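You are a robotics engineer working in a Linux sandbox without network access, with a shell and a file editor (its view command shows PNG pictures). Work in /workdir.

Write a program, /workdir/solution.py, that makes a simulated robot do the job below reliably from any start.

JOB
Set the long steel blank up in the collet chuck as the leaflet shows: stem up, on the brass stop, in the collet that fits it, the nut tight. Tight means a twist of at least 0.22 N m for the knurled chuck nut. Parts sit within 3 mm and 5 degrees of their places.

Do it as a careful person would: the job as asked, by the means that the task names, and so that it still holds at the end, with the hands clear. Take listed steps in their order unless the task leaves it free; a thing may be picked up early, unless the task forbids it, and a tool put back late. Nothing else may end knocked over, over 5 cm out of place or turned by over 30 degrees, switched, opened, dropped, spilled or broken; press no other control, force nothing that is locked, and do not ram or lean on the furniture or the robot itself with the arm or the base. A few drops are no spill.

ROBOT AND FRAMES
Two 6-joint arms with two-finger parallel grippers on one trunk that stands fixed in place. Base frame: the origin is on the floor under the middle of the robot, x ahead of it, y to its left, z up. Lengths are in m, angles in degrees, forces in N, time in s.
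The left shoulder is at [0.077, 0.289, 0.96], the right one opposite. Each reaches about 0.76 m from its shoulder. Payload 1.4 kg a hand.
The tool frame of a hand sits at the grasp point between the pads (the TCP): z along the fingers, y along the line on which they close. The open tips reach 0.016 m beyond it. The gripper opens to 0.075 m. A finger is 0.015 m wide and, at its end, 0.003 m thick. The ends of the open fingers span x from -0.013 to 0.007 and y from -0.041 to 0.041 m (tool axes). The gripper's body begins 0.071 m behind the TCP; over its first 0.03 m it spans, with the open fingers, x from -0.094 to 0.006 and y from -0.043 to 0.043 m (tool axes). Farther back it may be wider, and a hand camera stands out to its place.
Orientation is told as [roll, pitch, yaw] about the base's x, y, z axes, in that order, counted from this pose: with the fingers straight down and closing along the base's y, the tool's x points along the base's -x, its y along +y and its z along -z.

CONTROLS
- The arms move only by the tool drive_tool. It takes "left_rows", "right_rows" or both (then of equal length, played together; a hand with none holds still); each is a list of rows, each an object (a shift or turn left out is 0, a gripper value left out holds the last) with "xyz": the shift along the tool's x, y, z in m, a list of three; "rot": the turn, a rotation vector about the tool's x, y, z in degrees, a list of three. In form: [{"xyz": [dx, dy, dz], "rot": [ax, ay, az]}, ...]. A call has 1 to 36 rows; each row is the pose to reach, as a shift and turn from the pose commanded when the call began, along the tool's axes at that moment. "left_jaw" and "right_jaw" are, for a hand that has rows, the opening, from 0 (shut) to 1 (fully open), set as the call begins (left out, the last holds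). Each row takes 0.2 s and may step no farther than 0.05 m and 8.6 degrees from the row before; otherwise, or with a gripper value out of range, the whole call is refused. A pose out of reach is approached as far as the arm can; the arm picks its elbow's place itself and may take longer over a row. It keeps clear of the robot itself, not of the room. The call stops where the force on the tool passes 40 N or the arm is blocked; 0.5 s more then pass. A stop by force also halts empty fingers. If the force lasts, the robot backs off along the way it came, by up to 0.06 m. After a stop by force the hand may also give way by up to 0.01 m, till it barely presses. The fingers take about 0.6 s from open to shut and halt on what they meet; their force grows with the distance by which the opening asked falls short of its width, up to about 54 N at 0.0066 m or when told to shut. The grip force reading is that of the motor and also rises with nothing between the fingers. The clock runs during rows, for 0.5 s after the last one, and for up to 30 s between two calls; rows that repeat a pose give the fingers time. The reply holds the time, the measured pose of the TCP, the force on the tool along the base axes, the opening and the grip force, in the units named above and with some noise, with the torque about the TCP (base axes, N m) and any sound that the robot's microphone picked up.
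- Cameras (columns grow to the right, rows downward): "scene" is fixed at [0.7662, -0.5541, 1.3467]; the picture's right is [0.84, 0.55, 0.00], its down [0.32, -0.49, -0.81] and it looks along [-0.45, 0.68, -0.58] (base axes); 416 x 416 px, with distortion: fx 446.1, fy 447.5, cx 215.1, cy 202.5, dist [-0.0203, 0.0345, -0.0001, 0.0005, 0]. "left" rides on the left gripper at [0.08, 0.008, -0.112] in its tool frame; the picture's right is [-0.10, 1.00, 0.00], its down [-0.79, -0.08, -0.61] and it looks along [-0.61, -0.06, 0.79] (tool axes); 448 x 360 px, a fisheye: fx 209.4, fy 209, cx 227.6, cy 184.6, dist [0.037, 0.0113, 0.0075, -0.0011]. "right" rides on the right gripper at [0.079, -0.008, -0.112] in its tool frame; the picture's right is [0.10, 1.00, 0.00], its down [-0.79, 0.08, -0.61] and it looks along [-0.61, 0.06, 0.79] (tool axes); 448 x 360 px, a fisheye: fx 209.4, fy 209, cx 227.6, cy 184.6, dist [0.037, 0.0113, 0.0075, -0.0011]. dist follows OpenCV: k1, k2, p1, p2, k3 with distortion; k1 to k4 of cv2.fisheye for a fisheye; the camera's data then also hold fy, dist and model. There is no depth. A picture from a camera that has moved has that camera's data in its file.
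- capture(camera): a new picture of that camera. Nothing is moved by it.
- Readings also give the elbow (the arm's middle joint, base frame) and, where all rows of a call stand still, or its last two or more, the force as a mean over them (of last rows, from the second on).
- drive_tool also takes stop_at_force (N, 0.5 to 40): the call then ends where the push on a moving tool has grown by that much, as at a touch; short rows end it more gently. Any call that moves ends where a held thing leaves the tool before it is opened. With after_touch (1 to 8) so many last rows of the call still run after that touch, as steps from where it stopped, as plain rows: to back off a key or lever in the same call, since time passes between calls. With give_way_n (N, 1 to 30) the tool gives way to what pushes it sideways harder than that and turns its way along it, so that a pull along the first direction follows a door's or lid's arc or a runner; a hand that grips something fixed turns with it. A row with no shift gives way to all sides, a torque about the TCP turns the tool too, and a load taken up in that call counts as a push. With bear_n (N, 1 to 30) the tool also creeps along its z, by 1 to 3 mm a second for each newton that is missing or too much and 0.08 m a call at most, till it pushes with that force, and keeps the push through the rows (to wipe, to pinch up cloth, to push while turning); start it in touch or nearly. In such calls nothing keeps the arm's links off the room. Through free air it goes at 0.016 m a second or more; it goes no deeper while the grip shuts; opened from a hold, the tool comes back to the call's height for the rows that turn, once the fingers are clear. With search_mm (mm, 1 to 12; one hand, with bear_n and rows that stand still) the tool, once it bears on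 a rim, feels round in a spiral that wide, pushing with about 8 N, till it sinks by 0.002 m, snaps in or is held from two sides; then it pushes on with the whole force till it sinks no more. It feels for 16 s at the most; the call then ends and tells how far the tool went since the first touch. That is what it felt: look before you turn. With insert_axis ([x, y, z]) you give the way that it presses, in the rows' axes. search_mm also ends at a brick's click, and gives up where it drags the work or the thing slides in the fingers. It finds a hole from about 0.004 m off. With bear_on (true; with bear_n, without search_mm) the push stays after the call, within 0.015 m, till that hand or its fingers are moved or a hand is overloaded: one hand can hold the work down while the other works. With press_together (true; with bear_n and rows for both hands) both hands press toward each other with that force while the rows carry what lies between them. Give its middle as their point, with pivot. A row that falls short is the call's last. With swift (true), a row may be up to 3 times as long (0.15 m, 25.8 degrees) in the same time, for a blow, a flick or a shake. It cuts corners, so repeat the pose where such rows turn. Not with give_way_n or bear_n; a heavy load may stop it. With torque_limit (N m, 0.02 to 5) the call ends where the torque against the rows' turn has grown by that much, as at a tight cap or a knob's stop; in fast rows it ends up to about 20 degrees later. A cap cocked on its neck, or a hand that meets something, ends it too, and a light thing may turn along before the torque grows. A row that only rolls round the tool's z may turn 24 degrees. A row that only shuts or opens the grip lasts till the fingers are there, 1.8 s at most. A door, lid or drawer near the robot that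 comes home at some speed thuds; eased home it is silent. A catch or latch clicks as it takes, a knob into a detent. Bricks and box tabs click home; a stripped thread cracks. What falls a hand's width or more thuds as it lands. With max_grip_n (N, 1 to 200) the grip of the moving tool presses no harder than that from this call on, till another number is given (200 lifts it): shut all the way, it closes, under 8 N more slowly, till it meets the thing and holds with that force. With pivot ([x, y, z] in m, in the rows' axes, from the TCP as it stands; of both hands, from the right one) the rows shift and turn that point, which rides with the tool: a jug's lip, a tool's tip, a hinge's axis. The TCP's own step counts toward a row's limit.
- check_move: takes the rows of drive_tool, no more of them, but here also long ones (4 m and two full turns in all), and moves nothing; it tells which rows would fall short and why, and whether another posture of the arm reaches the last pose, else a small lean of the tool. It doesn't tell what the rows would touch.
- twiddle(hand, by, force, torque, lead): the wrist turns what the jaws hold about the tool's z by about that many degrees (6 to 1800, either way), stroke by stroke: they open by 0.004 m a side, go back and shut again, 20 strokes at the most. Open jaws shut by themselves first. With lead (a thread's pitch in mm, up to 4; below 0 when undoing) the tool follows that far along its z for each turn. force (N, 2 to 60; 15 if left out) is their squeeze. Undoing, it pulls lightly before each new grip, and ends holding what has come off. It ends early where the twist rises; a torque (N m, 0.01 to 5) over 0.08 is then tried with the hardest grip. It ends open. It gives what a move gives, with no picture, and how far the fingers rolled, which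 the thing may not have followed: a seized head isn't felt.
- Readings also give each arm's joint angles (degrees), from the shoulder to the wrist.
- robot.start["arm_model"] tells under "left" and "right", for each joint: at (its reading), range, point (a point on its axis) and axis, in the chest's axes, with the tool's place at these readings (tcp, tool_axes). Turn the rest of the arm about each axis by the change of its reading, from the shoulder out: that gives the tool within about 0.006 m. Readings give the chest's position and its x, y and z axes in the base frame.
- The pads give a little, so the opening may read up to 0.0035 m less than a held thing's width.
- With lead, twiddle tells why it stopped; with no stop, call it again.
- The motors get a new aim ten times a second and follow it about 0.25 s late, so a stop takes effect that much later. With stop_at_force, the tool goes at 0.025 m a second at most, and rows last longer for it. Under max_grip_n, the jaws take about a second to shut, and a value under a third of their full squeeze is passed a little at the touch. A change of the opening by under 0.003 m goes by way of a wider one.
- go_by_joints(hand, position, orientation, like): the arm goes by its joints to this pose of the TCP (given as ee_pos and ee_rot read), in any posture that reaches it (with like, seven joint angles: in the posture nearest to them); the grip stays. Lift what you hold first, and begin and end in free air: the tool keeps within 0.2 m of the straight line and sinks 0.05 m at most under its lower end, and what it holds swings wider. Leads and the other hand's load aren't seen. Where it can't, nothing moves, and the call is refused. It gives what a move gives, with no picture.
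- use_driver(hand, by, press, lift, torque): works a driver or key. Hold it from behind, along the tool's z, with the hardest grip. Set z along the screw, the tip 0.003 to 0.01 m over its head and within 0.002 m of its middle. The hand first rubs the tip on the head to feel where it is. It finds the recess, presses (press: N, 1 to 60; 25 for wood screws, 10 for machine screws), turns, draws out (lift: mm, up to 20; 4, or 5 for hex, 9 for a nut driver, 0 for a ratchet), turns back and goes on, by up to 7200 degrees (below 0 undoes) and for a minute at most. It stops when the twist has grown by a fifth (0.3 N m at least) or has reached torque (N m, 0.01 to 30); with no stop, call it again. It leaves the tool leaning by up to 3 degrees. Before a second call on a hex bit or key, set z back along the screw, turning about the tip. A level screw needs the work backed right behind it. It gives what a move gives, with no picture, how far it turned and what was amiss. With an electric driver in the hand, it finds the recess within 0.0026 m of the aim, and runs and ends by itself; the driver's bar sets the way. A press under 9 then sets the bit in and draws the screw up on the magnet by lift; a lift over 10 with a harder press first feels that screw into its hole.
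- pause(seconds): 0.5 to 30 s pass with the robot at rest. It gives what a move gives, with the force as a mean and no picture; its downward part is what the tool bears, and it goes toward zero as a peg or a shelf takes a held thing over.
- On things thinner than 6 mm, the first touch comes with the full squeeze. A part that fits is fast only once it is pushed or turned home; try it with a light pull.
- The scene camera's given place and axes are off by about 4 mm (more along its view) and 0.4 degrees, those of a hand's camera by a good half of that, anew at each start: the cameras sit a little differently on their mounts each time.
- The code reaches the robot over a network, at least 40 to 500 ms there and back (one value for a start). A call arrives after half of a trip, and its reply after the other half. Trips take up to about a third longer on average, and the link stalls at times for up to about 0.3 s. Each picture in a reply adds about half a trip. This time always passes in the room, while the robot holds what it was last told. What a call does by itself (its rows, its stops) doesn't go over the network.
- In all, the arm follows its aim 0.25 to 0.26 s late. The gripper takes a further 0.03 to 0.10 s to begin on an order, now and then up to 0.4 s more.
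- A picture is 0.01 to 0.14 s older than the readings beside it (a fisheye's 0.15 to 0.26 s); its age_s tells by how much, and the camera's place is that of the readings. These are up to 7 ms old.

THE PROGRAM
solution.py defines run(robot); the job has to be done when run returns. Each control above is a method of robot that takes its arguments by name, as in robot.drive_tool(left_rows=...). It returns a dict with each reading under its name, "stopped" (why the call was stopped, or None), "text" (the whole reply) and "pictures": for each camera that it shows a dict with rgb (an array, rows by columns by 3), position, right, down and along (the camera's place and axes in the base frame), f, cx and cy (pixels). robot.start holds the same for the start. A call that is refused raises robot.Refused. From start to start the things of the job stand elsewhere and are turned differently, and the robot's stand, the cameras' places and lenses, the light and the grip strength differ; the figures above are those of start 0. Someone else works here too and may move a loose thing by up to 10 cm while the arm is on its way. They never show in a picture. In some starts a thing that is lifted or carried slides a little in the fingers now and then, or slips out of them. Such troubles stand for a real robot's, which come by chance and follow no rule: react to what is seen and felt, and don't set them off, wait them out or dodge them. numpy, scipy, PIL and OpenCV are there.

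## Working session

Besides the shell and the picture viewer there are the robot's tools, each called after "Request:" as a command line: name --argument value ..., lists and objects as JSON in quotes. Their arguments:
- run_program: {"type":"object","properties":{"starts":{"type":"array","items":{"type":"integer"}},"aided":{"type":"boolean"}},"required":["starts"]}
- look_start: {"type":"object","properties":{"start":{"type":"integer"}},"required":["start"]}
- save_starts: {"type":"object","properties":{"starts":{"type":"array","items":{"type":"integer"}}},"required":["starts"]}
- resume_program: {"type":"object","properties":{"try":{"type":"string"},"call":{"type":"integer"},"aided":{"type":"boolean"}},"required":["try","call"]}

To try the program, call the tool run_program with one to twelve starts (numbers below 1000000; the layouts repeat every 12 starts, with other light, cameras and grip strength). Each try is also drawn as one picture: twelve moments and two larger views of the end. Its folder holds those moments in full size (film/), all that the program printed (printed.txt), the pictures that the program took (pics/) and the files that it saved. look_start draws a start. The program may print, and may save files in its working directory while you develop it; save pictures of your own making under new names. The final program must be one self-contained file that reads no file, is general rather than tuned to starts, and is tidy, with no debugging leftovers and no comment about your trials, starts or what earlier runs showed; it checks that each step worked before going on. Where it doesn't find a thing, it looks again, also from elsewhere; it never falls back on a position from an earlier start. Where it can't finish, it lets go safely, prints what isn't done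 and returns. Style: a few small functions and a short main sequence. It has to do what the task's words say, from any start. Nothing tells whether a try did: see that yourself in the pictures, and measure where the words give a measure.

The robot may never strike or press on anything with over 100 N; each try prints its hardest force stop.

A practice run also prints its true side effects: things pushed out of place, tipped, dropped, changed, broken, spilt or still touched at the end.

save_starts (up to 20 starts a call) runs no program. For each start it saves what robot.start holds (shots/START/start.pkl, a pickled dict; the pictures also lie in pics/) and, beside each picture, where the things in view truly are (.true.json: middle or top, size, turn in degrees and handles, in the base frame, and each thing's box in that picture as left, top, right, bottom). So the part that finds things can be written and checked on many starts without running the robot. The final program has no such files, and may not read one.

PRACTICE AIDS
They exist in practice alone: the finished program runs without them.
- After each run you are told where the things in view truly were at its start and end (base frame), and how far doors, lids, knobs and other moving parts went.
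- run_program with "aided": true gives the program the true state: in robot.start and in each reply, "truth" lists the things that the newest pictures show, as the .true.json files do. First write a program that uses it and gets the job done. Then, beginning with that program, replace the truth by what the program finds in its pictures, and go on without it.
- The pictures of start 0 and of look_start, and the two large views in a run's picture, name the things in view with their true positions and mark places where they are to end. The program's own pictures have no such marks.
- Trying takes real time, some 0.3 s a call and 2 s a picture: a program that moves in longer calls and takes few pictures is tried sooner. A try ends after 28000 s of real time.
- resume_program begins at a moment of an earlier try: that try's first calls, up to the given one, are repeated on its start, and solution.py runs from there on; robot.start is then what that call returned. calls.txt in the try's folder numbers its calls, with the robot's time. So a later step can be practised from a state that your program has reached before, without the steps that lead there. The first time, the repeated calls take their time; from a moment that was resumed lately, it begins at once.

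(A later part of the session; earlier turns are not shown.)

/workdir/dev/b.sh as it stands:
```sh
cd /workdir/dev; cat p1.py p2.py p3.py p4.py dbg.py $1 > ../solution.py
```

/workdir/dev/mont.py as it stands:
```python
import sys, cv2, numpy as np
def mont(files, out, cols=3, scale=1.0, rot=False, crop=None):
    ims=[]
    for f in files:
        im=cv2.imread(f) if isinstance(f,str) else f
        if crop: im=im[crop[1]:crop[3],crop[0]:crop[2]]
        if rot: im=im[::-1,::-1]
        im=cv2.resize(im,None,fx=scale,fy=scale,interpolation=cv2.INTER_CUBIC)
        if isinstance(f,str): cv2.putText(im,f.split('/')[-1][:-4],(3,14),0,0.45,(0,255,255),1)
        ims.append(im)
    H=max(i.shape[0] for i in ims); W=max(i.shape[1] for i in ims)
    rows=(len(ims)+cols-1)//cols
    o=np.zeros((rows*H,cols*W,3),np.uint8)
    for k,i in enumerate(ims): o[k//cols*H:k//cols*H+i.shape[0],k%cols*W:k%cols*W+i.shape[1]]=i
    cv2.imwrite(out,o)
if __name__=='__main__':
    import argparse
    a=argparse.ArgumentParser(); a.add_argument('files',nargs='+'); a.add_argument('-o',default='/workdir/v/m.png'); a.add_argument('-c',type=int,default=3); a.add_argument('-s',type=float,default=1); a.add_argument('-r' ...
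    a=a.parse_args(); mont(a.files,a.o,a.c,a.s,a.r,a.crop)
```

Request:
run_program --starts '[200,201,202,203,204,205,206,207,208,209,210,211]'

```text
start 200: the program ran to its end; ended at 613 s after 274 calls; force stops 0; side effects: none; picture: runs/043_start200/film.png
truly, at the start (base frame, m): depth stop middle [0.338, 0.073, 0.735], turned 33.0 degrees; red-ringed collet middle [0.634, 0.027, 0.738], turned -115.0 degrees; long steel blank middle [0.563, -0.018, 0.772], turned -48.0 degrees; knurled chuck nut middle [0.506, 0.132, 0.733], turned 42.0 degrees; yellow-ringed collet middle [0.276, 0.117, 0.748], turned -45.0 degrees; blue-ringed collet middle [0.364, 0.204, 0.748], turned -45.0 degrees; collet board middle [0.32, 0.161, 0.729], turned -45.0 degrees; collet chuck leaflet middle [0.601, 0.215, 0.867], turned -45.0 degrees; chuck parts board middle [0.514, -0.062, 0.732], turned -48.0 degrees; round nozzle middle [0.574, -0.185, 0.746], turned -45.0 degrees
truly, at the end (base frame, m): long steel blank middle [0.395, 0.01, 0.812], turned -38.0 degrees; knurled chuck nut middle [0.395, 0.009, 0.797], turned 32.0 degrees; blue-ringed collet middle [0.364, 0.204, 0.748], turned -45.0 degrees; collet board middle [0.32, 0.161, 0.729], turned -45.0 degrees; yellow-ringed collet middle [0.276, 0.117, 0.748], turned -45.0 degrees
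the nut is not where it was
The nut went down by 4.2 mm and bore 0.56 N m.

start 201: the program ran to its end; ended at 458 s after 261 calls; force stops 0; side effects: none; picture: runs/043_start201/film.png
truly, at the start (base frame, m): depth stop middle [0.494, 0.047, 0.735], turned -75.0 degrees; red-ringed collet middle [0.395, 0.13, 0.738], turned 58.0 degrees; long steel blank middle [0.587, 0.038, 0.772], turned -43.0 degrees; knurled chuck nut middle [0.685, -0.032, 0.733], turned 93.0 degrees; yellow-ringed collet middle [0.277, 0.117, 0.748], turned -45.0 degrees; blue-ringed collet middle [0.364, 0.204, 0.748], turned -45.0 degrees; collet board middle [0.32, 0.16, 0.729], turned -45.0 degrees; collet chuck leaflet middle [0.598, 0.213, 0.867], turned -44.0 degrees; round nozzle middle [0.574, -0.185, 0.746], turned -45.0 degrees; chuck parts board middle [0.542, -0.01, 0.732], turned -43.0 degrees; coolant valve fitting middle [0.634, -0.125, 0.759], turned -45.0 degrees; two-way branch middle [0.625, -0.236, 0.752], turned -45.0 degrees; hose board middle [0.631, -0.179, 0.73], turned -45.0 degrees; short hose piece middle [0.689, -0.173, 0.751], turned -45.0 degrees
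truly, at the end (base frame, m): red-ringed collet middle [0.395, 0.009, 0.788], turned -14.0 degrees; long steel blank middle [0.395, 0.009, 0.812], turned -54.0 degrees; knurled chuck nut middle [0.395, 0.009, 0.797], turned 90.0 degrees; blue-ringed collet middle [0.364, 0.204, 0.748], turned -45.0 degrees; yellow-ringed collet middle [0.277, 0.117, 0.748], turned -45.0 degrees; collet board middle [0.32, 0.16, 0.729], turned -45.0 degrees
The nut went down by 4.6 mm and bore 0.56 N m.

start 202: the program ran to its end; ended at 477 s after 258 calls; force stops 0; side effects: none; picture: runs/043_start202/film.png
truly, at the start (base frame, m): depth stop middle [0.43, 0.167, 0.735], turned -132.0 degrees; red-ringed collet middle [0.479, 0.206, 0.738], turned -130.0 degrees; long steel blank middle [0.563, 0.055, 0.772], turned -25.0 degrees; knurled chuck nut middle [0.679, -0.024, 0.733], turned -113.0 degrees; blue-ringed collet middle [0.364, 0.204, 0.748], turned -45.0 degrees; yellow-ringed collet middle [0.276, 0.117, 0.748], turned -45.0 degrees; collet board middle [0.32, 0.161, 0.729], turned -45.0 degrees; collet chuck leaflet middle [0.601, 0.215, 0.867], turned -45.0 degrees; chuck parts board middle [0.535, -0.004, 0.732], turned -25.0 degrees; round nozzle middle [0.574, -0.185, 0.746], turned -45.0 degrees; coolant valve fitting middle [0.634, -0.125, 0.759], turned -45.0 degrees
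truly, at the end (base frame, m): red-ringed collet middle [0.395, 0.009, 0.788], turned -151.0 degrees; long steel blank middle [0.395, 0.009, 0.812], turned -35.0 degrees; knurled chuck nut middle [0.395, 0.009, 0.797], turned -118.0 degrees; blue-ringed collet middle [0.364, 0.204, 0.748], turned -45.0 degrees; yellow-ringed collet middle [0.276, 0.117, 0.748], turned -45.0 degrees; collet board middle [0.32, 0.161, 0.729], turned -45.0 degrees
The nut went down by 5.4 mm and bore 0.51 N m.

start 203: the program ran to its end; ended at 490 s after 280 calls; force stops 0; side effects: none; picture: runs/043_start203/film.png
truly, at the start (base frame, m): depth stop middle [0.487, 0.136, 0.735], turned -63.0 degrees; red-ringed collet middle [0.561, 0.156, 0.738], turned -172.0 degrees; long steel blank middle [0.654, -0.087, 0.772], turned -84.0 degrees; knurled chuck nut middle [0.604, 0.038, 0.733], turned -17.0 degrees; yellow-ringed collet middle [0.478, 0.237, 0.748], turned -90.0 degrees; round nozzle middle [0.475, -0.187, 0.746], turned -90.0 degrees; two-way branch middle [0.475, -0.259, 0.752], turned -90.0 degrees; collet board middle [0.54, 0.237, 0.729], turned -90.0 degrees; coolant valve fitting middle [0.56, -0.187, 0.759], turned -90.0 degrees; hose board middle [0.52, -0.223, 0.73], turned -90.0 degrees; blue-ringed collet middle [0.602, 0.237, 0.748], turned -90.0 degrees; short hose piece middle [0.565, -0.259, 0.751], turned -90.0 degrees; chuck parts board middle [0.588, -0.094, 0.732], turned -84.0 degrees
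truly, at the end (base frame, m): long steel blank middle [0.486, 0.077, 0.812], turned -65.0 degrees; knurled chuck nut middle [0.486, 0.077, 0.797], turned -29.0 degrees; two-way branch middle [0.475, -0.259, 0.752], turned -90.0 degrees; yellow-ringed collet middle [0.478, 0.237, 0.748], turned -90.0 degrees; round nozzle middle [0.475, -0.187, 0.746], turned -90.0 degrees
The nut went down by 4.7 mm and bore 0.58 N m.

start 204: the program ran to its end; ended at 513 s after 299 calls; force stops 0; side effects: none; picture: runs/043_start204/film.png
truly, at the start (base frame, m): depth stop middle [0.583, -0.093, 0.735], turned 144.0 degrees; red-ringed collet middle [0.455, 0.123, 0.738], turned -141.0 degrees; long steel blank middle [0.579, -0.004, 0.772], turned -38.0 degrees; knurled chuck nut middle [0.489, 0.046, 0.733], turned 11.0 degrees; yellow-ringed collet middle [0.277, 0.117, 0.748], turned -45.0 degrees; collet board middle [0.32, 0.16, 0.729], turned -45.0 degrees; blue-ringed collet middle [0.364, 0.204, 0.748], turned -45.0 degrees; chuck parts board middle [0.538, -0.055, 0.732], turned -38.0 degrees; collet chuck leaflet middle [0.606, 0.169, 0.867], turned -42.0 degrees; round nozzle middle [0.574, -0.185, 0.746], turned -45.0 degrees; coolant valve fitting middle [0.634, -0.125, 0.759], turned -45.0 degrees
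truly, at the end (base frame, m): long steel blank middle [0.395, 0.009, 0.812], turned -18.0 degrees; knurled chuck nut middle [0.395, 0.009, 0.797], turned -52.0 degrees; blue-ringed collet middle [0.364, 0.204, 0.748], turned -45.0 degrees; yellow-ringed collet middle [0.277, 0.117, 0.748], turned -45.0 degrees; collet board middle [0.32, 0.16, 0.729], turned -45.0 degrees
the stop is not where it was
The nut went down by 4.0 mm and bore 0.53 N m.

start 205: the program ran to its end; ended at 477 s after 259 calls; force stops 0; side effects: none; picture: runs/043_start205/film.png
truly, at the start (base frame, m): depth stop middle [0.46, 0.155, 0.735], turned 83.0 degrees; red-ringed collet middle [0.499, 0.024, 0.738], turned 103.0 degrees; long steel blank middle [0.602, -0.036, 0.772], turned -47.0 degrees; knurled chuck nut middle [0.577, 0.071, 0.733], turned -178.0 degrees; yellow-ringed collet middle [0.277, 0.117, 0.748], turned -45.0 degrees; blue-ringed collet middle [0.364, 0.204, 0.748], turned -45.0 degrees; collet board middle [0.32, 0.16, 0.729], turned -45.0 degrees; collet chuck leaflet middle [0.601, 0.215, 0.867], turned -45.0 degrees; chuck parts board middle [0.554, -0.081, 0.732], turned -47.0 degrees; round nozzle middle [0.574, -0.185, 0.746], turned -45.0 degrees; coolant valve fitting middle [0.634, -0.125, 0.759], turned -45.0 degrees; two-way branch middle [0.625, -0.236, 0.752], turned -45.0 degrees; hose board middle [0.631, -0.179, 0.73], turned -45.0 degrees; short hose piece middle [0.689, -0.173, 0.751], turned -45.0 degrees
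truly, at the end (base frame, m): long steel blank middle [0.396, 0.009, 0.812], turned -37.0 degrees; knurled chuck nut middle [0.395, 0.009, 0.797], turned 148.0 degrees; blue-ringed collet middle [0.364, 0.204, 0.748], turned -45.0 degrees; yellow-ringed collet middle [0.277, 0.117, 0.748], turned -45.0 degrees; collet board middle [0.32, 0.16, 0.729], turned -45.0 degrees
the stop is not where it was
The nut went down by 4.2 mm and bore 0.57 N m.

start 206: the program ran to its end; ended at 452 s after 268 calls; force stops 0; side effects: none; picture: runs/043_start206/film.png
truly, at the start (base frame, m): depth stop middle [0.395, -0.088, 0.735], turned -100.0 degrees; red-ringed collet middle [0.499, -0.007, 0.738], turned -52.0 degrees; long steel blank middle [0.622, 0.001, 0.772], turned -41.0 degrees; knurled chuck nut middle [0.488, 0.144, 0.733], turned -172.0 degrees; yellow-ringed collet middle [0.276, 0.117, 0.748], turned -45.0 degrees; blue-ringed collet middle [0.364, 0.204, 0.748], turned -45.0 degrees; collet board middle [0.32, 0.161, 0.729], turned -45.0 degrees; collet chuck leaflet middle [0.606, 0.218, 0.867], turned -46.0 degrees; round nozzle middle [0.574, -0.185, 0.746], turned -45.0 degrees; chuck parts board middle [0.578, -0.049, 0.732], turned -41.0 degrees; coolant valve fitting middle [0.634, -0.125, 0.759], turned -45.0 degrees; two-way branch middle [0.625, -0.236, 0.752], turned -45.0 degrees; hose board middle [0.631, -0.179, 0.73], turned -45.0 degrees; short hose piece middle [0.689, -0.173, 0.751], turned -45.0 degrees
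truly, at the end (base frame, m): long steel blank middle [0.396, 0.01, 0.812], turned -32.0 degrees; knurled chuck nut middle [0.395, 0.009, 0.797], turned 161.0 degrees; blue-ringed collet middle [0.364, 0.204, 0.748], turned -45.0 degrees; yellow-ringed collet middle [0.276, 0.117, 0.748], turned -45.0 degrees; collet board middle [0.32, 0.161, 0.729], turned -45.0 degrees
The nut went down by 3.9 mm and bore 0.64 N m.

start 207: the program ran to its end; ended at 651 s after 316 calls; force stops 0; side effects: none; picture: runs/043_start207/film.png
truly, at the start (base frame, m): depth stop middle [0.69, -0.039, 0.735], turned 109.0 degrees; red-ringed collet middle [0.408, 0.145, 0.738], turned -157.0 degrees; long steel blank middle [0.593, -0.019, 0.772], turned -45.0 degrees; knurled chuck nut middle [0.503, 0.086, 0.733], turned 49.0 degrees; blue-ringed collet middle [0.364, 0.204, 0.748], turned -45.0 degrees; yellow-ringed collet middle [0.277, 0.117, 0.748], turned -45.0 degrees; collet board middle [0.32, 0.16, 0.729], turned -45.0 degrees; collet chuck leaflet middle [0.608, 0.178, 0.867], turned -47.0 degrees; chuck parts board middle [0.547, -0.066, 0.732], turned -45.0 degrees; round nozzle middle [0.574, -0.185, 0.746], turned -45.0 degrees; coolant valve fitting middle [0.634, -0.125, 0.759], turned -45.0 degrees; two-way branch middle [0.625, -0.236, 0.752], turned -45.0 degrees; hose board middle [0.631, -0.179, 0.73], turned -45.0 degrees; short hose piece middle [0.689, -0.173, 0.751], turned -45.0 degrees
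truly, at the end (base frame, m): long steel blank middle [0.396, 0.009, 0.812], turned -44.0 degrees; knurled chuck nut middle [0.395, 0.009, 0.796], turned -118.0 degrees; blue-ringed collet middle [0.364, 0.204, 0.748], turned -45.0 degrees; collet board middle [0.32, 0.16, 0.729], turned -45.0 degrees; yellow-ringed collet middle [0.277, 0.117, 0.748], turned -45.0 degrees
The nut went down by 4.3 mm and bore 0.44 N m.

start 208: the program ran to its end; ended at 516 s after 254 calls; force stops 0; side effects: none; picture: runs/043_start208/film.png
truly, at the start (base frame, m): depth stop middle [0.571, 0.103, 0.735], turned 8.0 degrees; red-ringed collet middle [0.568, 0.183, 0.738], turned 120.0 degrees; long steel blank middle [0.624, -0.027, 0.772], turned -106.0 degrees; knurled chuck nut middle [0.433, 0.183, 0.738], turned 116.0 degrees; yellow-ringed collet middle [0.478, 0.287, 0.748], turned -90.0 degrees; round nozzle middle [0.475, -0.137, 0.746], turned -90.0 degrees; two-way branch middle [0.475, -0.209, 0.752], turned -90.0 degrees; collet board middle [0.54, 0.287, 0.729], turned -90.0 degrees; hose board middle [0.52, -0.173, 0.73], turned -90.0 degrees; coolant valve fitting middle [0.56, -0.137, 0.759], turned -90.0 degrees; blue-ringed collet middle [0.602, 0.287, 0.748], turned -90.0 degrees; chuck parts board middle [0.561, -0.009, 0.732], turned -106.0 degrees; short hose piece middle [0.565, -0.209, 0.751], turned -90.0 degrees
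truly, at the end (base frame, m): long steel blank middle [0.486, 0.127, 0.812], turned -93.0 degrees; knurled chuck nut middle [0.486, 0.127, 0.796], turned 49.0 degrees; yellow-ringed collet middle [0.478, 0.287, 0.748], turned -90.0 degrees; two-way branch middle [0.475, -0.209, 0.752], turned -90.0 degrees
The nut went down by 4.2 mm and bore 0.44 N m.

start 209: the program ran to its end; ended at 547 s after 286 calls; force stops 0; side effects: none; picture: runs/043_start209/film.png
truly, at the start (base frame, m): depth stop middle [0.447, -0.056, 0.735], turned -14.0 degrees; red-ringed collet middle [0.407, 0.113, 0.738], turned -1.0 degrees; long steel blank middle [0.575, -0.02, 0.772], turned -41.0 degrees; knurled chuck nut middle [0.469, 0.085, 0.733], turned 123.0 degrees; blue-ringed collet middle [0.364, 0.204, 0.748], turned -45.0 degrees; yellow-ringed collet middle [0.277, 0.117, 0.748], turned -45.0 degrees; collet board middle [0.32, 0.16, 0.729], turned -45.0 degrees; collet chuck leaflet middle [0.623, 0.191, 0.867], turned -45.0 degrees; chuck parts board middle [0.532, -0.071, 0.732], turned -41.0 degrees; round nozzle middle [0.574, -0.185, 0.746], turned -45.0 degrees; coolant valve fitting middle [0.634, -0.125, 0.759], turned -45.0 degrees; two-way branch middle [0.625, -0.236, 0.752], turned -45.0 degrees; hose board middle [0.631, -0.179, 0.73], turned -45.0 degrees; short hose piece middle [0.689, -0.173, 0.751], turned -45.0 degrees
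truly, at the end (base frame, m): long steel blank middle [0.395, 0.009, 0.812], turned -30.0 degrees; knurled chuck nut middle [0.395, 0.009, 0.797], turned 107.0 degrees; blue-ringed collet middle [0.364, 0.204, 0.748], turned -45.0 degrees; collet board middle [0.32, 0.16, 0.729], turned -45.0 degrees; yellow-ringed collet middle [0.277, 0.117, 0.748], turned -45.0 degrees
The nut went down by 4.1 mm and bore 0.63 N m.

start 210: the program ran to its end; ended at 452 s after 251 calls; force stops 0; side effects: none; picture: runs/043_start210/film.png
truly, at the start (base frame, m): depth stop middle [0.423, 0.444, 0.735], turned 109.0 degrees; red-ringed collet middle [0.427, 0.238, 0.738], turned -17.0 degrees; long steel blank middle [0.573, 0.371, 0.772], turned -38.0 degrees; knurled chuck nut middle [0.266, 0.356, 0.733], turned -51.0 degrees; yellow-ringed collet middle [0.241, 0.435, 0.748], turned -45.0 degrees; collet board middle [0.285, 0.479, 0.729], turned -45.0 degrees; blue-ringed collet middle [0.329, 0.522, 0.748], turned -45.0 degrees; round nozzle middle [0.539, 0.133, 0.746], turned -45.0 degrees; collet chuck leaflet middle [0.565, 0.533, 0.867], turned -45.0 degrees; two-way branch middle [0.59, 0.082, 0.752], turned -45.0 degrees; chuck parts board middle [0.533, 0.318, 0.732], turned -38.0 degrees; hose board middle [0.596, 0.139, 0.73], turned -45.0 degrees; coolant valve fitting middle [0.599, 0.193, 0.759], turned -45.0 degrees
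truly, at the end (base frame, m): long steel blank middle [0.36, 0.327, 0.812], turned 44.0 degrees; knurled chuck nut middle [0.36, 0.327, 0.796], turned 111.0 degrees; yellow-ringed collet middle [0.241, 0.435, 0.748], turned -45.0 degrees; collet board middle [0.285, 0.479, 0.729], turned -45.0 degrees; blue-ringed collet middle [0.329, 0.522, 0.748], turned -45.0 degrees; collet chuck leaflet middle [0.565, 0.533, 0.867], turned -45.0 degrees; chuck parts board middle [0.533, 0.318, 0.732], turned -38.0 degrees
the stop is not where it was
The nut went down by 3.7 mm and bore 0.52 N m.

start 211: the program ran to its end; ended at 466 s after 266 calls; force stops 0; side effects: none; picture: runs/043_start211/film.png
truly, at the start (base frame, m): depth stop middle [0.373, -0.068, 0.735], turned -21.0 degrees; red-ringed collet middle [0.425, 0.209, 0.738], turned -24.0 degrees; long steel blank middle [0.599, -0.009, 0.772], turned -50.0 degrees; knurled chuck nut middle [0.473, 0.155, 0.733], turned -70.0 degrees; yellow-ringed collet middle [0.277, 0.117, 0.748], turned -45.0 degrees; blue-ringed collet middle [0.364, 0.204, 0.748], turned -45.0 degrees; collet board middle [0.32, 0.16, 0.729], turned -45.0 degrees; collet chuck leaflet middle [0.609, 0.198, 0.867], turned -46.0 degrees; chuck parts board middle [0.548, -0.052, 0.732], turned -50.0 degrees; round nozzle middle [0.574, -0.185, 0.746], turned -45.0 degrees
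truly, at the end (base frame, m): long steel blank middle [0.396, 0.009, 0.812], turned -47.0 degrees; knurled chuck nut middle [0.395, 0.009, 0.796], turned -157.0 degrees; blue-ringed collet middle [0.364, 0.204, 0.748], turned -45.0 degrees; collet board middle [0.32, 0.16, 0.729], turned -45.0 degrees; yellow-ringed collet middle [0.277, 0.117, 0.748], turned -45.0 degrees
The nut went down by 4.1 mm and bore 0.48 N m.
```

View /workdir/runs/043_start207/film.png

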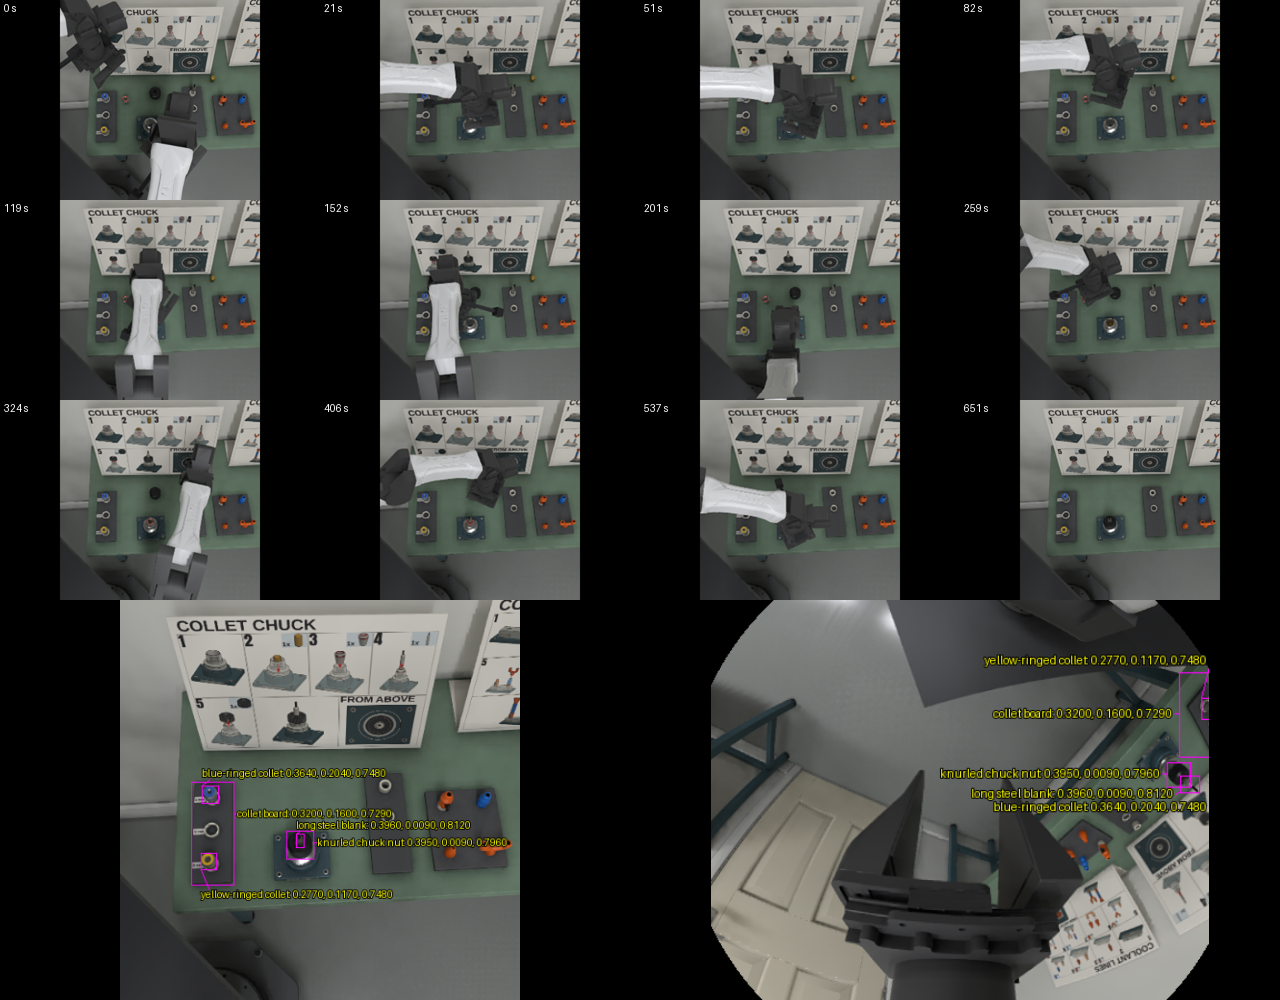

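Request:
run_program --starts '[30012,41005,52010,63003,74008,85001,96006,107011,218012,329001,440002,551003]'

```text
start 30012: the program ran to its end; ended at 547 s after 268 calls; force stops 0; side effects: none; picture: runs/044_start30012/film.png
truly, at the start (base frame, m): depth stop middle [0.583, -0.093, 0.735], turned 144.0 degrees; red-ringed collet middle [0.455, 0.123, 0.738], turned -141.0 degrees; long steel blank middle [0.579, -0.003, 0.772], turned -38.0 degrees; knurled chuck nut middle [0.489, 0.046, 0.733], turned 11.0 degrees; yellow-ringed collet middle [0.276, 0.117, 0.748], turned -45.0 degrees; blue-ringed collet middle [0.364, 0.204, 0.748], turned -45.0 degrees; collet board middle [0.32, 0.161, 0.729], turned -45.0 degrees; chuck parts board middle [0.538, -0.055, 0.732], turned -38.0 degrees; collet chuck leaflet middle [0.606, 0.169, 0.867], turned -42.0 degrees; round nozzle middle [0.574, -0.185, 0.746], turned -45.0 degrees; coolant valve fitting middle [0.634, -0.125, 0.759], turned -45.0 degrees; two-way branch middle [0.625, -0.236, 0.752], turned -45.0 degrees; hose board middle [0.631, -0.179, 0.73], turned -45.0 degrees; short hose piece middle [0.689, -0.173, 0.751], turned -45.0 degrees
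truly, at the end (base frame, m): long steel blank middle [0.396, 0.009, 0.812], turned -18.0 degrees; knurled chuck nut middle [0.395, 0.009, 0.797], turned 163.0 degrees; blue-ringed collet middle [0.364, 0.204, 0.748], turned -45.0 degrees; yellow-ringed collet middle [0.276, 0.117, 0.748], turned -45.0 degrees; collet board middle [0.32, 0.161, 0.729], turned -45.0 degrees
The nut went down by 3.7 mm and bore 0.42 N m.

start 41005: the program ran to its end; ended at 600 s after 284 calls; force stops 0; side effects: none; picture: runs/044_start41005/film.png
truly, at the start (base frame, m): depth stop middle [0.46, 0.155, 0.735], turned 83.0 degrees; red-ringed collet middle [0.499, 0.024, 0.738], turned 103.0 degrees; long steel blank middle [0.602, -0.035, 0.772], turned -47.0 degrees; knurled chuck nut middle [0.577, 0.071, 0.733], turned -178.0 degrees; yellow-ringed collet middle [0.276, 0.117, 0.748], turned -45.0 degrees; blue-ringed collet middle [0.364, 0.204, 0.748], turned -45.0 degrees; collet board middle [0.32, 0.161, 0.729], turned -45.0 degrees; collet chuck leaflet middle [0.601, 0.215, 0.867], turned -45.0 degrees; chuck parts board middle [0.554, -0.081, 0.732], turned -47.0 degrees; round nozzle middle [0.574, -0.185, 0.746], turned -45.0 degrees; coolant valve fitting middle [0.634, -0.125, 0.759], turned -45.0 degrees; two-way branch middle [0.625, -0.236, 0.752], turned -45.0 degrees
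truly, at the end (base frame, m): long steel blank middle [0.396, 0.009, 0.812], turned -34.0 degrees; knurled chuck nut middle [0.395, 0.009, 0.796], turned 85.0 degrees; blue-ringed collet middle [0.364, 0.204, 0.748], turned -45.0 degrees; yellow-ringed collet middle [0.276, 0.117, 0.748], turned -45.0 degrees; collet board middle [0.32, 0.161, 0.729], turned -45.0 degrees
the stop is not where it was
The nut went down by 3.6 mm and bore 0.44 N m.

start 52010: the program ran to its end; ended at 532 s after 305 calls; force stops 0; side effects: none; picture: runs/044_start52010/film.png
truly, at the start (base frame, m): depth stop middle [0.395, -0.088, 0.735], turned -100.0 degrees; red-ringed collet middle [0.499, -0.007, 0.738], turned -52.0 degrees; long steel blank middle [0.622, 0.001, 0.772], turned -41.0 degrees; knurled chuck nut middle [0.488, 0.144, 0.733], turned -172.0 degrees; yellow-ringed collet middle [0.276, 0.117, 0.748], turned -45.0 degrees; blue-ringed collet middle [0.364, 0.204, 0.748], turned -45.0 degrees; collet board middle [0.32, 0.161, 0.729], turned -45.0 degrees; round nozzle middle [0.574, -0.185, 0.746], turned -45.0 degrees; collet chuck leaflet middle [0.606, 0.218, 0.867], turned -46.0 degrees; chuck parts board middle [0.578, -0.049, 0.732], turned -41.0 degrees; coolant valve fitting middle [0.634, -0.125, 0.759], turned -45.0 degrees; two-way branch middle [0.625, -0.236, 0.752], turned -45.0 degrees; hose board middle [0.631, -0.179, 0.73], turned -45.0 degrees; short hose piece middle [0.689, -0.173, 0.751], turned -45.0 degrees
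truly, at the end (base frame, m): long steel blank middle [0.395, 0.009, 0.812], turned -38.0 degrees; knurled chuck nut middle [0.395, 0.009, 0.797], turned 156.0 degrees; blue-ringed collet middle [0.364, 0.204, 0.748], turned -45.0 degrees; yellow-ringed collet middle [0.276, 0.117, 0.748], turned -45.0 degrees; collet board middle [0.32, 0.161, 0.729], turned -45.0 degrees
the stop is not where it was
The nut went down by 4.4 mm and bore 0.64 N m.

start 63003: the program ran to its end; ended at 653 s after 394 calls; force stops 0; side effects: none; picture: runs/044_start63003/film.png
truly, at the start (base frame, m): depth stop middle [0.69, -0.039, 0.735], turned 109.0 degrees; red-ringed collet middle [0.408, 0.145, 0.738], turned -157.0 degrees; long steel blank middle [0.593, -0.019, 0.772], turned -45.0 degrees; knurled chuck nut middle [0.503, 0.086, 0.733], turned 49.0 degrees; yellow-ringed collet middle [0.277, 0.117, 0.748], turned -45.0 degrees; blue-ringed collet middle [0.364, 0.204, 0.748], turned -45.0 degrees; collet board middle [0.32, 0.16, 0.729], turned -45.0 degrees; collet chuck leaflet middle [0.608, 0.178, 0.867], turned -47.0 degrees; chuck parts board middle [0.547, -0.066, 0.732], turned -45.0 degrees
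truly, at the end (base frame, m): long steel blank middle [0.396, 0.009, 0.812], turned -61.0 degrees; knurled chuck nut middle [0.395, 0.009, 0.796], turned -28.0 degrees; blue-ringed collet middle [0.364, 0.204, 0.748], turned -45.0 degrees; collet board middle [0.32, 0.16, 0.729], turned -45.0 degrees; yellow-ringed collet middle [0.277, 0.117, 0.748], turned -45.0 degrees
the stop is not where it was
the fingers did not get the stop
the fingers did not get the stop
The nut went down by 4.4 mm and bore 0.47 N m.

start 74008: the program ran to its end; ended at 506 s after 267 calls; force stops 0; side effects: none; picture: runs/044_start74008/film.png
truly, at the start (base frame, m): depth stop middle [0.571, 0.103, 0.735], turned 8.0 degrees; red-ringed collet middle [0.568, 0.183, 0.738], turned 120.0 degrees; long steel blank middle [0.624, -0.027, 0.772], turned -106.0 degrees; knurled chuck nut middle [0.433, 0.183, 0.738], turned 116.0 degrees; yellow-ringed collet middle [0.478, 0.287, 0.748], turned -90.0 degrees; round nozzle middle [0.475, -0.137, 0.746], turned -90.0 degrees; two-way branch middle [0.475, -0.209, 0.752], turned -90.0 degrees; collet board middle [0.54, 0.287, 0.729], turned -90.0 degrees; blue-ringed collet middle [0.602, 0.287, 0.748], turned -90.0 degrees; hose board middle [0.52, -0.173, 0.73], turned -90.0 degrees; coolant valve fitting middle [0.56, -0.137, 0.759], turned -90.0 degrees; chuck parts board middle [0.561, -0.009, 0.732], turned -106.0 degrees; short hose piece middle [0.565, -0.209, 0.751], turned -90.0 degrees
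truly, at the end (base frame, m): long steel blank middle [0.486, 0.127, 0.812], turned -106.0 degrees; knurled chuck nut middle [0.486, 0.127, 0.797], turned 113.0 degrees; yellow-ringed collet middle [0.478, 0.287, 0.748], turned -90.0 degrees; two-way branch middle [0.475, -0.209, 0.752], turned -90.0 degrees
The nut went down by 4.5 mm and bore 0.50 N m.

start 85001: the program ran to its end; ended at 619 s after 277 calls; force stops 0; side effects: none; picture: runs/044_start85001/film.png
truly, at the start (base frame, m): depth stop middle [0.447, -0.056, 0.735], turned -14.0 degrees; red-ringed collet middle [0.407, 0.113, 0.738], turned -1.0 degrees; long steel blank middle [0.575, -0.02, 0.772], turned -41.0 degrees; knurled chuck nut middle [0.469, 0.085, 0.733], turned 123.0 degrees; blue-ringed collet middle [0.364, 0.204, 0.748], turned -45.0 degrees; yellow-ringed collet middle [0.277, 0.117, 0.748], turned -45.0 degrees; collet board middle [0.32, 0.16, 0.729], turned -45.0 degrees; collet chuck leaflet middle [0.623, 0.191, 0.867], turned -45.0 degrees; chuck parts board middle [0.532, -0.071, 0.732], turned -41.0 degrees; round nozzle middle [0.574, -0.185, 0.746], turned -45.0 degrees; coolant valve fitting middle [0.634, -0.125, 0.759], turned -45.0 degrees; two-way branch middle [0.625, -0.236, 0.752], turned -45.0 degrees; hose board middle [0.631, -0.179, 0.73], turned -45.0 degrees; short hose piece middle [0.689, -0.173, 0.751], turned -45.0 degrees
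truly, at the end (base frame, m): long steel blank middle [0.396, 0.01, 0.812], turned -31.0 degrees; knurled chuck nut middle [0.395, 0.009, 0.797], turned 120.0 degrees; blue-ringed collet middle [0.364, 0.204, 0.748], turned -45.0 degrees; collet board middle [0.32, 0.16, 0.729], turned -45.0 degrees; yellow-ringed collet middle [0.277, 0.117, 0.748], turned -45.0 degrees
the stop is not where it was
The nut went down by 4.1 mm and bore 0.52 N m.

start 96006: the program ran to its end; ended at 370 s after 221 calls; force stops 0; side effects: none; picture: runs/044_start96006/film.png
truly, at the start (base frame, m): depth stop middle [0.423, 0.444, 0.735], turned 109.0 degrees; red-ringed collet middle [0.427, 0.238, 0.738], turned -17.0 degrees; long steel blank middle [0.573, 0.371, 0.772], turned -38.0 degrees; knurled chuck nut middle [0.266, 0.356, 0.733], turned -51.0 degrees; yellow-ringed collet middle [0.241, 0.435, 0.748], turned -45.0 degrees; blue-ringed collet middle [0.329, 0.522, 0.748], turned -45.0 degrees; collet board middle [0.285, 0.479, 0.729], turned -45.0 degrees; collet chuck leaflet middle [0.565, 0.533, 0.867], turned -45.0 degrees; round nozzle middle [0.539, 0.133, 0.746], turned -45.0 degrees; chuck parts board middle [0.533, 0.318, 0.732], turned -38.0 degrees; two-way branch middle [0.59, 0.082, 0.752], turned -45.0 degrees; hose board middle [0.596, 0.139, 0.73], turned -45.0 degrees; coolant valve fitting middle [0.599, 0.193, 0.759], turned -45.0 degrees
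truly, at the end (base frame, m): long steel blank middle [0.36, 0.327, 0.812], turned 42.0 degrees; knurled chuck nut middle [0.36, 0.327, 0.797], turned 176.0 degrees; yellow-ringed collet middle [0.241, 0.435, 0.748], turned -45.0 degrees; collet board middle [0.285, 0.479, 0.729], turned -45.0 degrees; blue-ringed collet middle [0.329, 0.522, 0.748], turned -45.0 degrees; collet chuck leaflet middle [0.565, 0.533, 0.867], turned -45.0 degrees; chuck parts board middle [0.533, 0.318, 0.732], turned -38.0 degrees
The nut went down by 3.4 mm and bore 0.51 N m.

start 107011: the program ran to its end; ended at 503 s after 261 calls; force stops 0; side effects: none; picture: runs/044_start107011/film.png
truly, at the start (base frame, m): depth stop middle [0.373, -0.068, 0.735], turned -21.0 degrees; red-ringed collet middle [0.425, 0.209, 0.738], turned -24.0 degrees; long steel blank middle [0.599, -0.009, 0.772], turned -50.0 degrees; knurled chuck nut middle [0.473, 0.155, 0.733], turned -70.0 degrees; blue-ringed collet middle [0.364, 0.204, 0.748], turned -45.0 degrees; yellow-ringed collet middle [0.277, 0.117, 0.748], turned -45.0 degrees; collet board middle [0.32, 0.16, 0.729], turned -45.0 degrees; collet chuck leaflet middle [0.609, 0.198, 0.867], turned -46.0 degrees; chuck parts board middle [0.548, -0.052, 0.732], turned -50.0 degrees; round nozzle middle [0.574, -0.185, 0.746], turned -45.0 degrees; coolant valve fitting middle [0.634, -0.125, 0.759], turned -45.0 degrees; two-way branch middle [0.625, -0.236, 0.752], turned -45.0 degrees; hose board middle [0.631, -0.179, 0.73], turned -45.0 degrees
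truly, at the end (base frame, m): long steel blank middle [0.396, 0.009, 0.812], turned -46.0 degrees; knurled chuck nut middle [0.395, 0.009, 0.796], turned -178.0 degrees; blue-ringed collet middle [0.364, 0.204, 0.748], turned -45.0 degrees; collet board middle [0.32, 0.16, 0.729], turned -45.0 degrees; yellow-ringed collet middle [0.277, 0.117, 0.748], turned -45.0 degrees
The nut went down by 4.4 mm and bore 0.47 N m.

start 218012: the program ran to its end; ended at 464 s after 257 calls; force stops 0; side effects: none; picture: runs/044_start218012/film.png
truly, at the start (base frame, m): depth stop middle [0.338, 0.073, 0.735], turned 33.0 degrees; red-ringed collet middle [0.634, 0.027, 0.738], turned -115.0 degrees; long steel blank middle [0.563, -0.018, 0.772], turned -48.0 degrees; knurled chuck nut middle [0.506, 0.132, 0.733], turned 42.0 degrees; blue-ringed collet middle [0.364, 0.204, 0.748], turned -45.0 degrees; collet board middle [0.32, 0.16, 0.729], turned -45.0 degrees; yellow-ringed collet middle [0.277, 0.117, 0.748], turned -45.0 degrees; collet chuck leaflet middle [0.601, 0.215, 0.867], turned -45.0 degrees; chuck parts board middle [0.514, -0.062, 0.732], turned -48.0 degrees; round nozzle middle [0.574, -0.185, 0.746], turned -45.0 degrees; coolant valve fitting middle [0.634, -0.125, 0.759], turned -45.0 degrees
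truly, at the end (base frame, m): long steel blank middle [0.395, 0.009, 0.812], turned -39.0 degrees; knurled chuck nut middle [0.395, 0.009, 0.797], turned 38.0 degrees; blue-ringed collet middle [0.364, 0.204, 0.748], turned -45.0 degrees; collet board middle [0.32, 0.16, 0.729], turned -45.0 degrees; yellow-ringed collet middle [0.277, 0.117, 0.748], turned -45.0 degrees
The nut went down by 4.0 mm and bore 0.68 N m.

start 329001: the program ran to its end; ended at 468 s after 264 calls; force stops 0; side effects: none; picture: runs/044_start329001/film.png
truly, at the start (base frame, m): depth stop middle [0.494, 0.047, 0.735], turned -75.0 degrees; red-ringed collet middle [0.395, 0.13, 0.738], turned 58.0 degrees; long steel blank middle [0.587, 0.038, 0.772], turned -43.0 degrees; knurled chuck nut middle [0.685, -0.032, 0.733], turned 93.0 degrees; yellow-ringed collet middle [0.277, 0.117, 0.748], turned -45.0 degrees; blue-ringed collet middle [0.364, 0.204, 0.748], turned -45.0 degrees; collet board middle [0.32, 0.16, 0.729], turned -45.0 degrees; collet chuck leaflet middle [0.598, 0.213, 0.867], turned -44.0 degrees; chuck parts board middle [0.542, -0.01, 0.732], turned -43.0 degrees; round nozzle middle [0.574, -0.185, 0.746], turned -45.0 degrees
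truly, at the end (base frame, m): red-ringed collet middle [0.395, 0.009, 0.788], turned -26.0 degrees; long steel blank middle [0.395, 0.009, 0.812], turned -60.0 degrees; knurled chuck nut middle [0.395, 0.009, 0.796], turned 27.0 degrees; blue-ringed collet middle [0.364, 0.204, 0.748], turned -45.0 degrees; yellow-ringed collet middle [0.277, 0.117, 0.748], turned -45.0 degrees; collet board middle [0.32, 0.16, 0.729], turned -45.0 degrees
The nut went down by 5.7 mm and bore 0.49 N m.

start 440002: the program ran to its end; ended at 460 s after 266 calls; force stops 0; side effects: none; picture: runs/044_start440002/film.png
truly, at the start (base frame, m): depth stop middle [0.43, 0.167, 0.735], turned -132.0 degrees; red-ringed collet middle [0.479, 0.205, 0.738], turned -130.0 degrees; long steel blank middle [0.563, 0.055, 0.772], turned -25.0 degrees; knurled chuck nut middle [0.679, -0.024, 0.733], turned -113.0 degrees; blue-ringed collet middle [0.364, 0.204, 0.748], turned -45.0 degrees; yellow-ringed collet middle [0.277, 0.117, 0.748], turned -45.0 degrees; collet board middle [0.32, 0.16, 0.729], turned -45.0 degrees; collet chuck leaflet middle [0.601, 0.215, 0.867], turned -45.0 degrees; chuck parts board middle [0.535, -0.004, 0.732], turned -25.0 degrees; round nozzle middle [0.574, -0.185, 0.746], turned -45.0 degrees; coolant valve fitting middle [0.634, -0.125, 0.759], turned -45.0 degrees
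truly, at the end (base frame, m): red-ringed collet middle [0.395, 0.009, 0.788], turned -139.0 degrees; long steel blank middle [0.395, 0.009, 0.812], turned -36.0 degrees; knurled chuck nut middle [0.395, 0.009, 0.797], turned -115.0 degrees; blue-ringed collet middle [0.364, 0.204, 0.748], turned -45.0 degrees; yellow-ringed collet middle [0.277, 0.117, 0.748], turned -45.0 degrees; collet board middle [0.32, 0.16, 0.729], turned -45.0 degrees
The nut went down by 5.2 mm and bore 0.44 N m.

start 551003: the program ran to its end; ended at 485 s after 267 calls; force stops 0; side effects: none; picture: runs/044_start551003/film.png
truly, at the start (base frame, m): depth stop middle [0.487, 0.136, 0.735], turned -63.0 degrees; red-ringed collet middle [0.561, 0.156, 0.738], turned -172.0 degrees; long steel blank middle [0.654, -0.087, 0.772], turned -84.0 degrees; knurled chuck nut middle [0.604, 0.038, 0.733], turned -17.0 degrees; round nozzle middle [0.475, -0.187, 0.746], turned -90.0 degrees; two-way branch middle [0.475, -0.259, 0.752], turned -90.0 degrees; yellow-ringed collet middle [0.478, 0.237, 0.748], turned -90.0 degrees; coolant valve fitting middle [0.56, -0.187, 0.759], turned -90.0 degrees; hose board middle [0.52, -0.223, 0.73], turned -90.0 degrees; short hose piece middle [0.565, -0.259, 0.751], turned -90.0 degrees; chuck parts board middle [0.588, -0.094, 0.732], turned -84.0 degrees; collet board middle [0.54, 0.237, 0.729], turned -90.0 degrees; blue-ringed collet middle [0.602, 0.237, 0.748], turned -90.0 degrees
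truly, at the end (base frame, m): long steel blank middle [0.486, 0.077, 0.812], turned -64.0 degrees; knurled chuck nut middle [0.486, 0.077, 0.797], turned -30.0 degrees; two-way branch middle [0.475, -0.259, 0.752], turned -90.0 degrees; yellow-ringed collet middle [0.478, 0.237, 0.748], turned -90.0 degrees; round nozzle middle [0.475, -0.187, 0.746], turned -90.0 degrees
The nut went down by 4.5 mm and bore 0.54 N m.
```

```bash
cd /workdir/runs/044_start63003; ls; sed -n '48,150p' calls.txt | grep -v 'pause\|capture' | cut -c1-170; ls pics | grep png | tr '\n' ' ' | cut -c1-900
```

```text
calls.txt
film
film.png
pics
printed.txt
solution.py
50 101.9 s drive_tool
51 104.7 s drive_tool
54 108.7 s drive_tool
57 114.1 s drive_tool
60 119.2 s drive_tool
63 122.2 s drive_tool
66 125.5 s drive_tool
69 128.3 s drive_tool
72 130.7 s drive_tool
75 132.8 s drive_tool
78 135.3 s drive_tool
83 142.4 s drive_tool
84 144.2 s drive_tool
87 149.7 s drive_tool
88 152.3 s drive_tool
91 155.3 s drive_tool
94 162.8 s drive_tool
97 165.4 s drive_tool
100 169.9 s drive_tool
103 174.3 s drive_tool
106 178.8 s drive_tool
109 182.8 s drive_tool
112 187.4 s drive_tool
115 191.0 s drive_tool
118 196.7 s drive_tool
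119 198.1 s drive_tool
122 203.8 s drive_tool
123 206.2 s drive_tool
126 209.2 s drive_tool
129 216.7 s drive_tool
132 219.3 s drive_tool
135 224.1 s drive_tool
138 228.9 s drive_tool
141 233.4 s drive_tool
144 238.3 s drive_tool
147 243.6 s drive_tool
150 248.8 s drive_tool
000_left.png 000_right.png 000_scene.png 005_scene.png 010_left.png 014_left.png 017_left.png 021_left.png 025_left.png 030_left.png 034_left.png 039_left.png 050_right.png 053_right.png 057_right.png 062_right.png 067_right.png 071_right.png 075_right.png 078_right.png 082_right.png 085_right.png 089_right.png 092_right.png 095_right.png 099_right.png 101_right.png 106_right.png 111_right.png 114_right.png 118_right.png 121_right.png 124_right.png 128_right.png 131_right.png 135_right.png 138_right.png 141_right.png 146_right.png 151_right.png 154_right.png 157_right.png 161_right.png 164_right.png 167_right.png 171_right.png 174_right.png 177_right.png 181_right.png 185_right.png 190_right.png 194_right.png 198_right.png 201_right.png 204_right.png 207_right.png 211_right.png 214_right.png 217_right.png 220_right.png 227_right.png 230_right.png 239_right.png 247_left.png 250_left.png 2
```

View /workdir/runs/044_start63003/film.png

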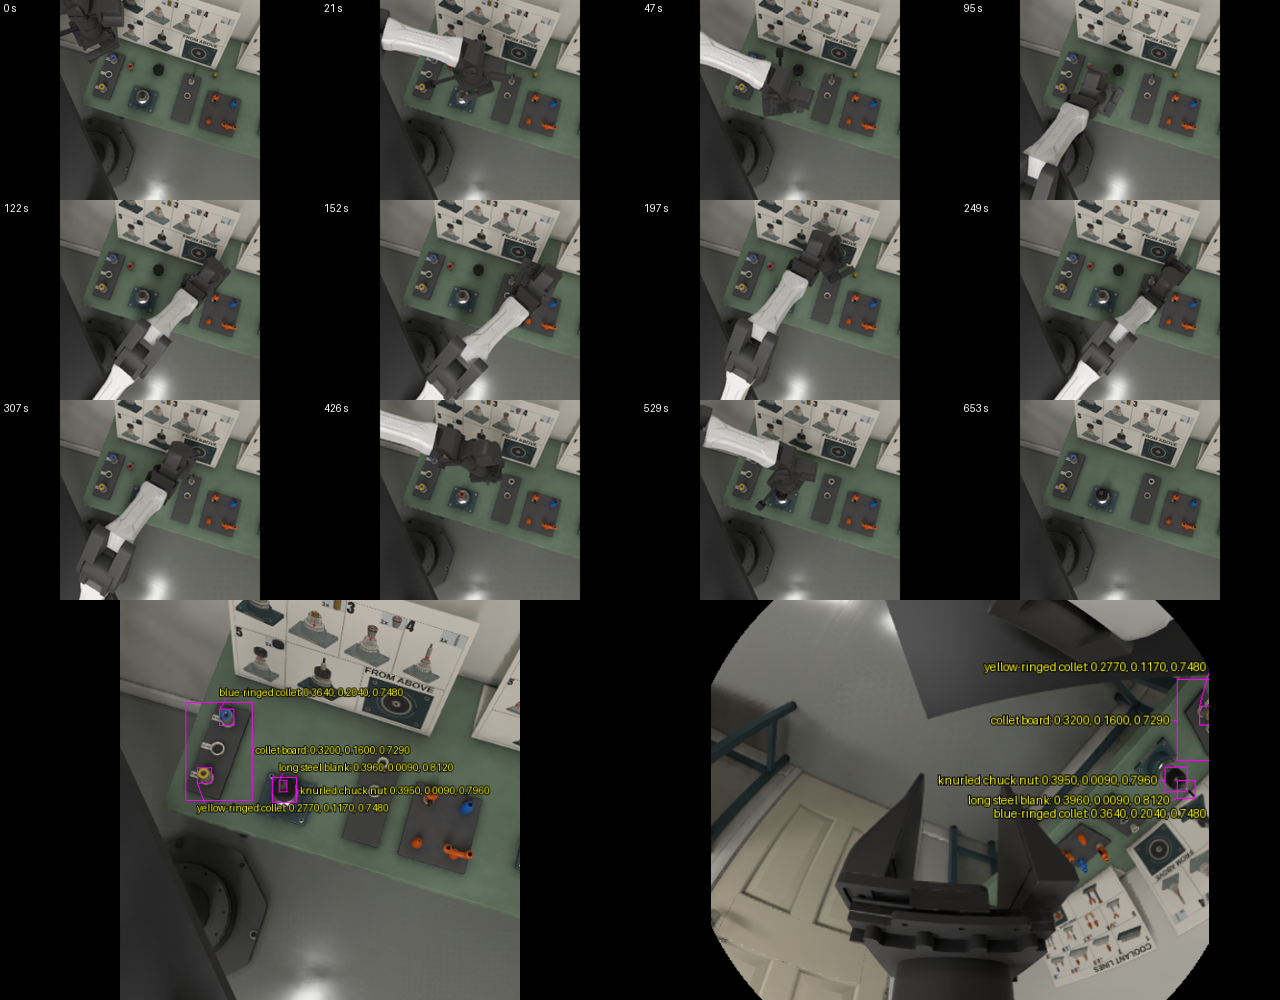

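```bash
cd /workdir/dev; python3 - <<'E'
import cv2,glob,numpy as np
from mont import mont
T=[]
for f in sorted(glob.glob('/workdir/runs/044_start63003/pics/*_right.png')):
    n=int(f.split('/')[-1][:3])
    if 82<=n<=222:
        im=cv2.imread(f)[60:260,130:330][::-1,::-1].copy(); im=cv2.resize(im,(150,150),interpolation=cv2.INTER_AREA); cv2.putText(im,str(n),(2,14),0,.5,(0,255,255)); T.append(im)
mont(T,'/workdir/v/m.png',9,1)
E
sh b.sh
```

```text
(no output)
```

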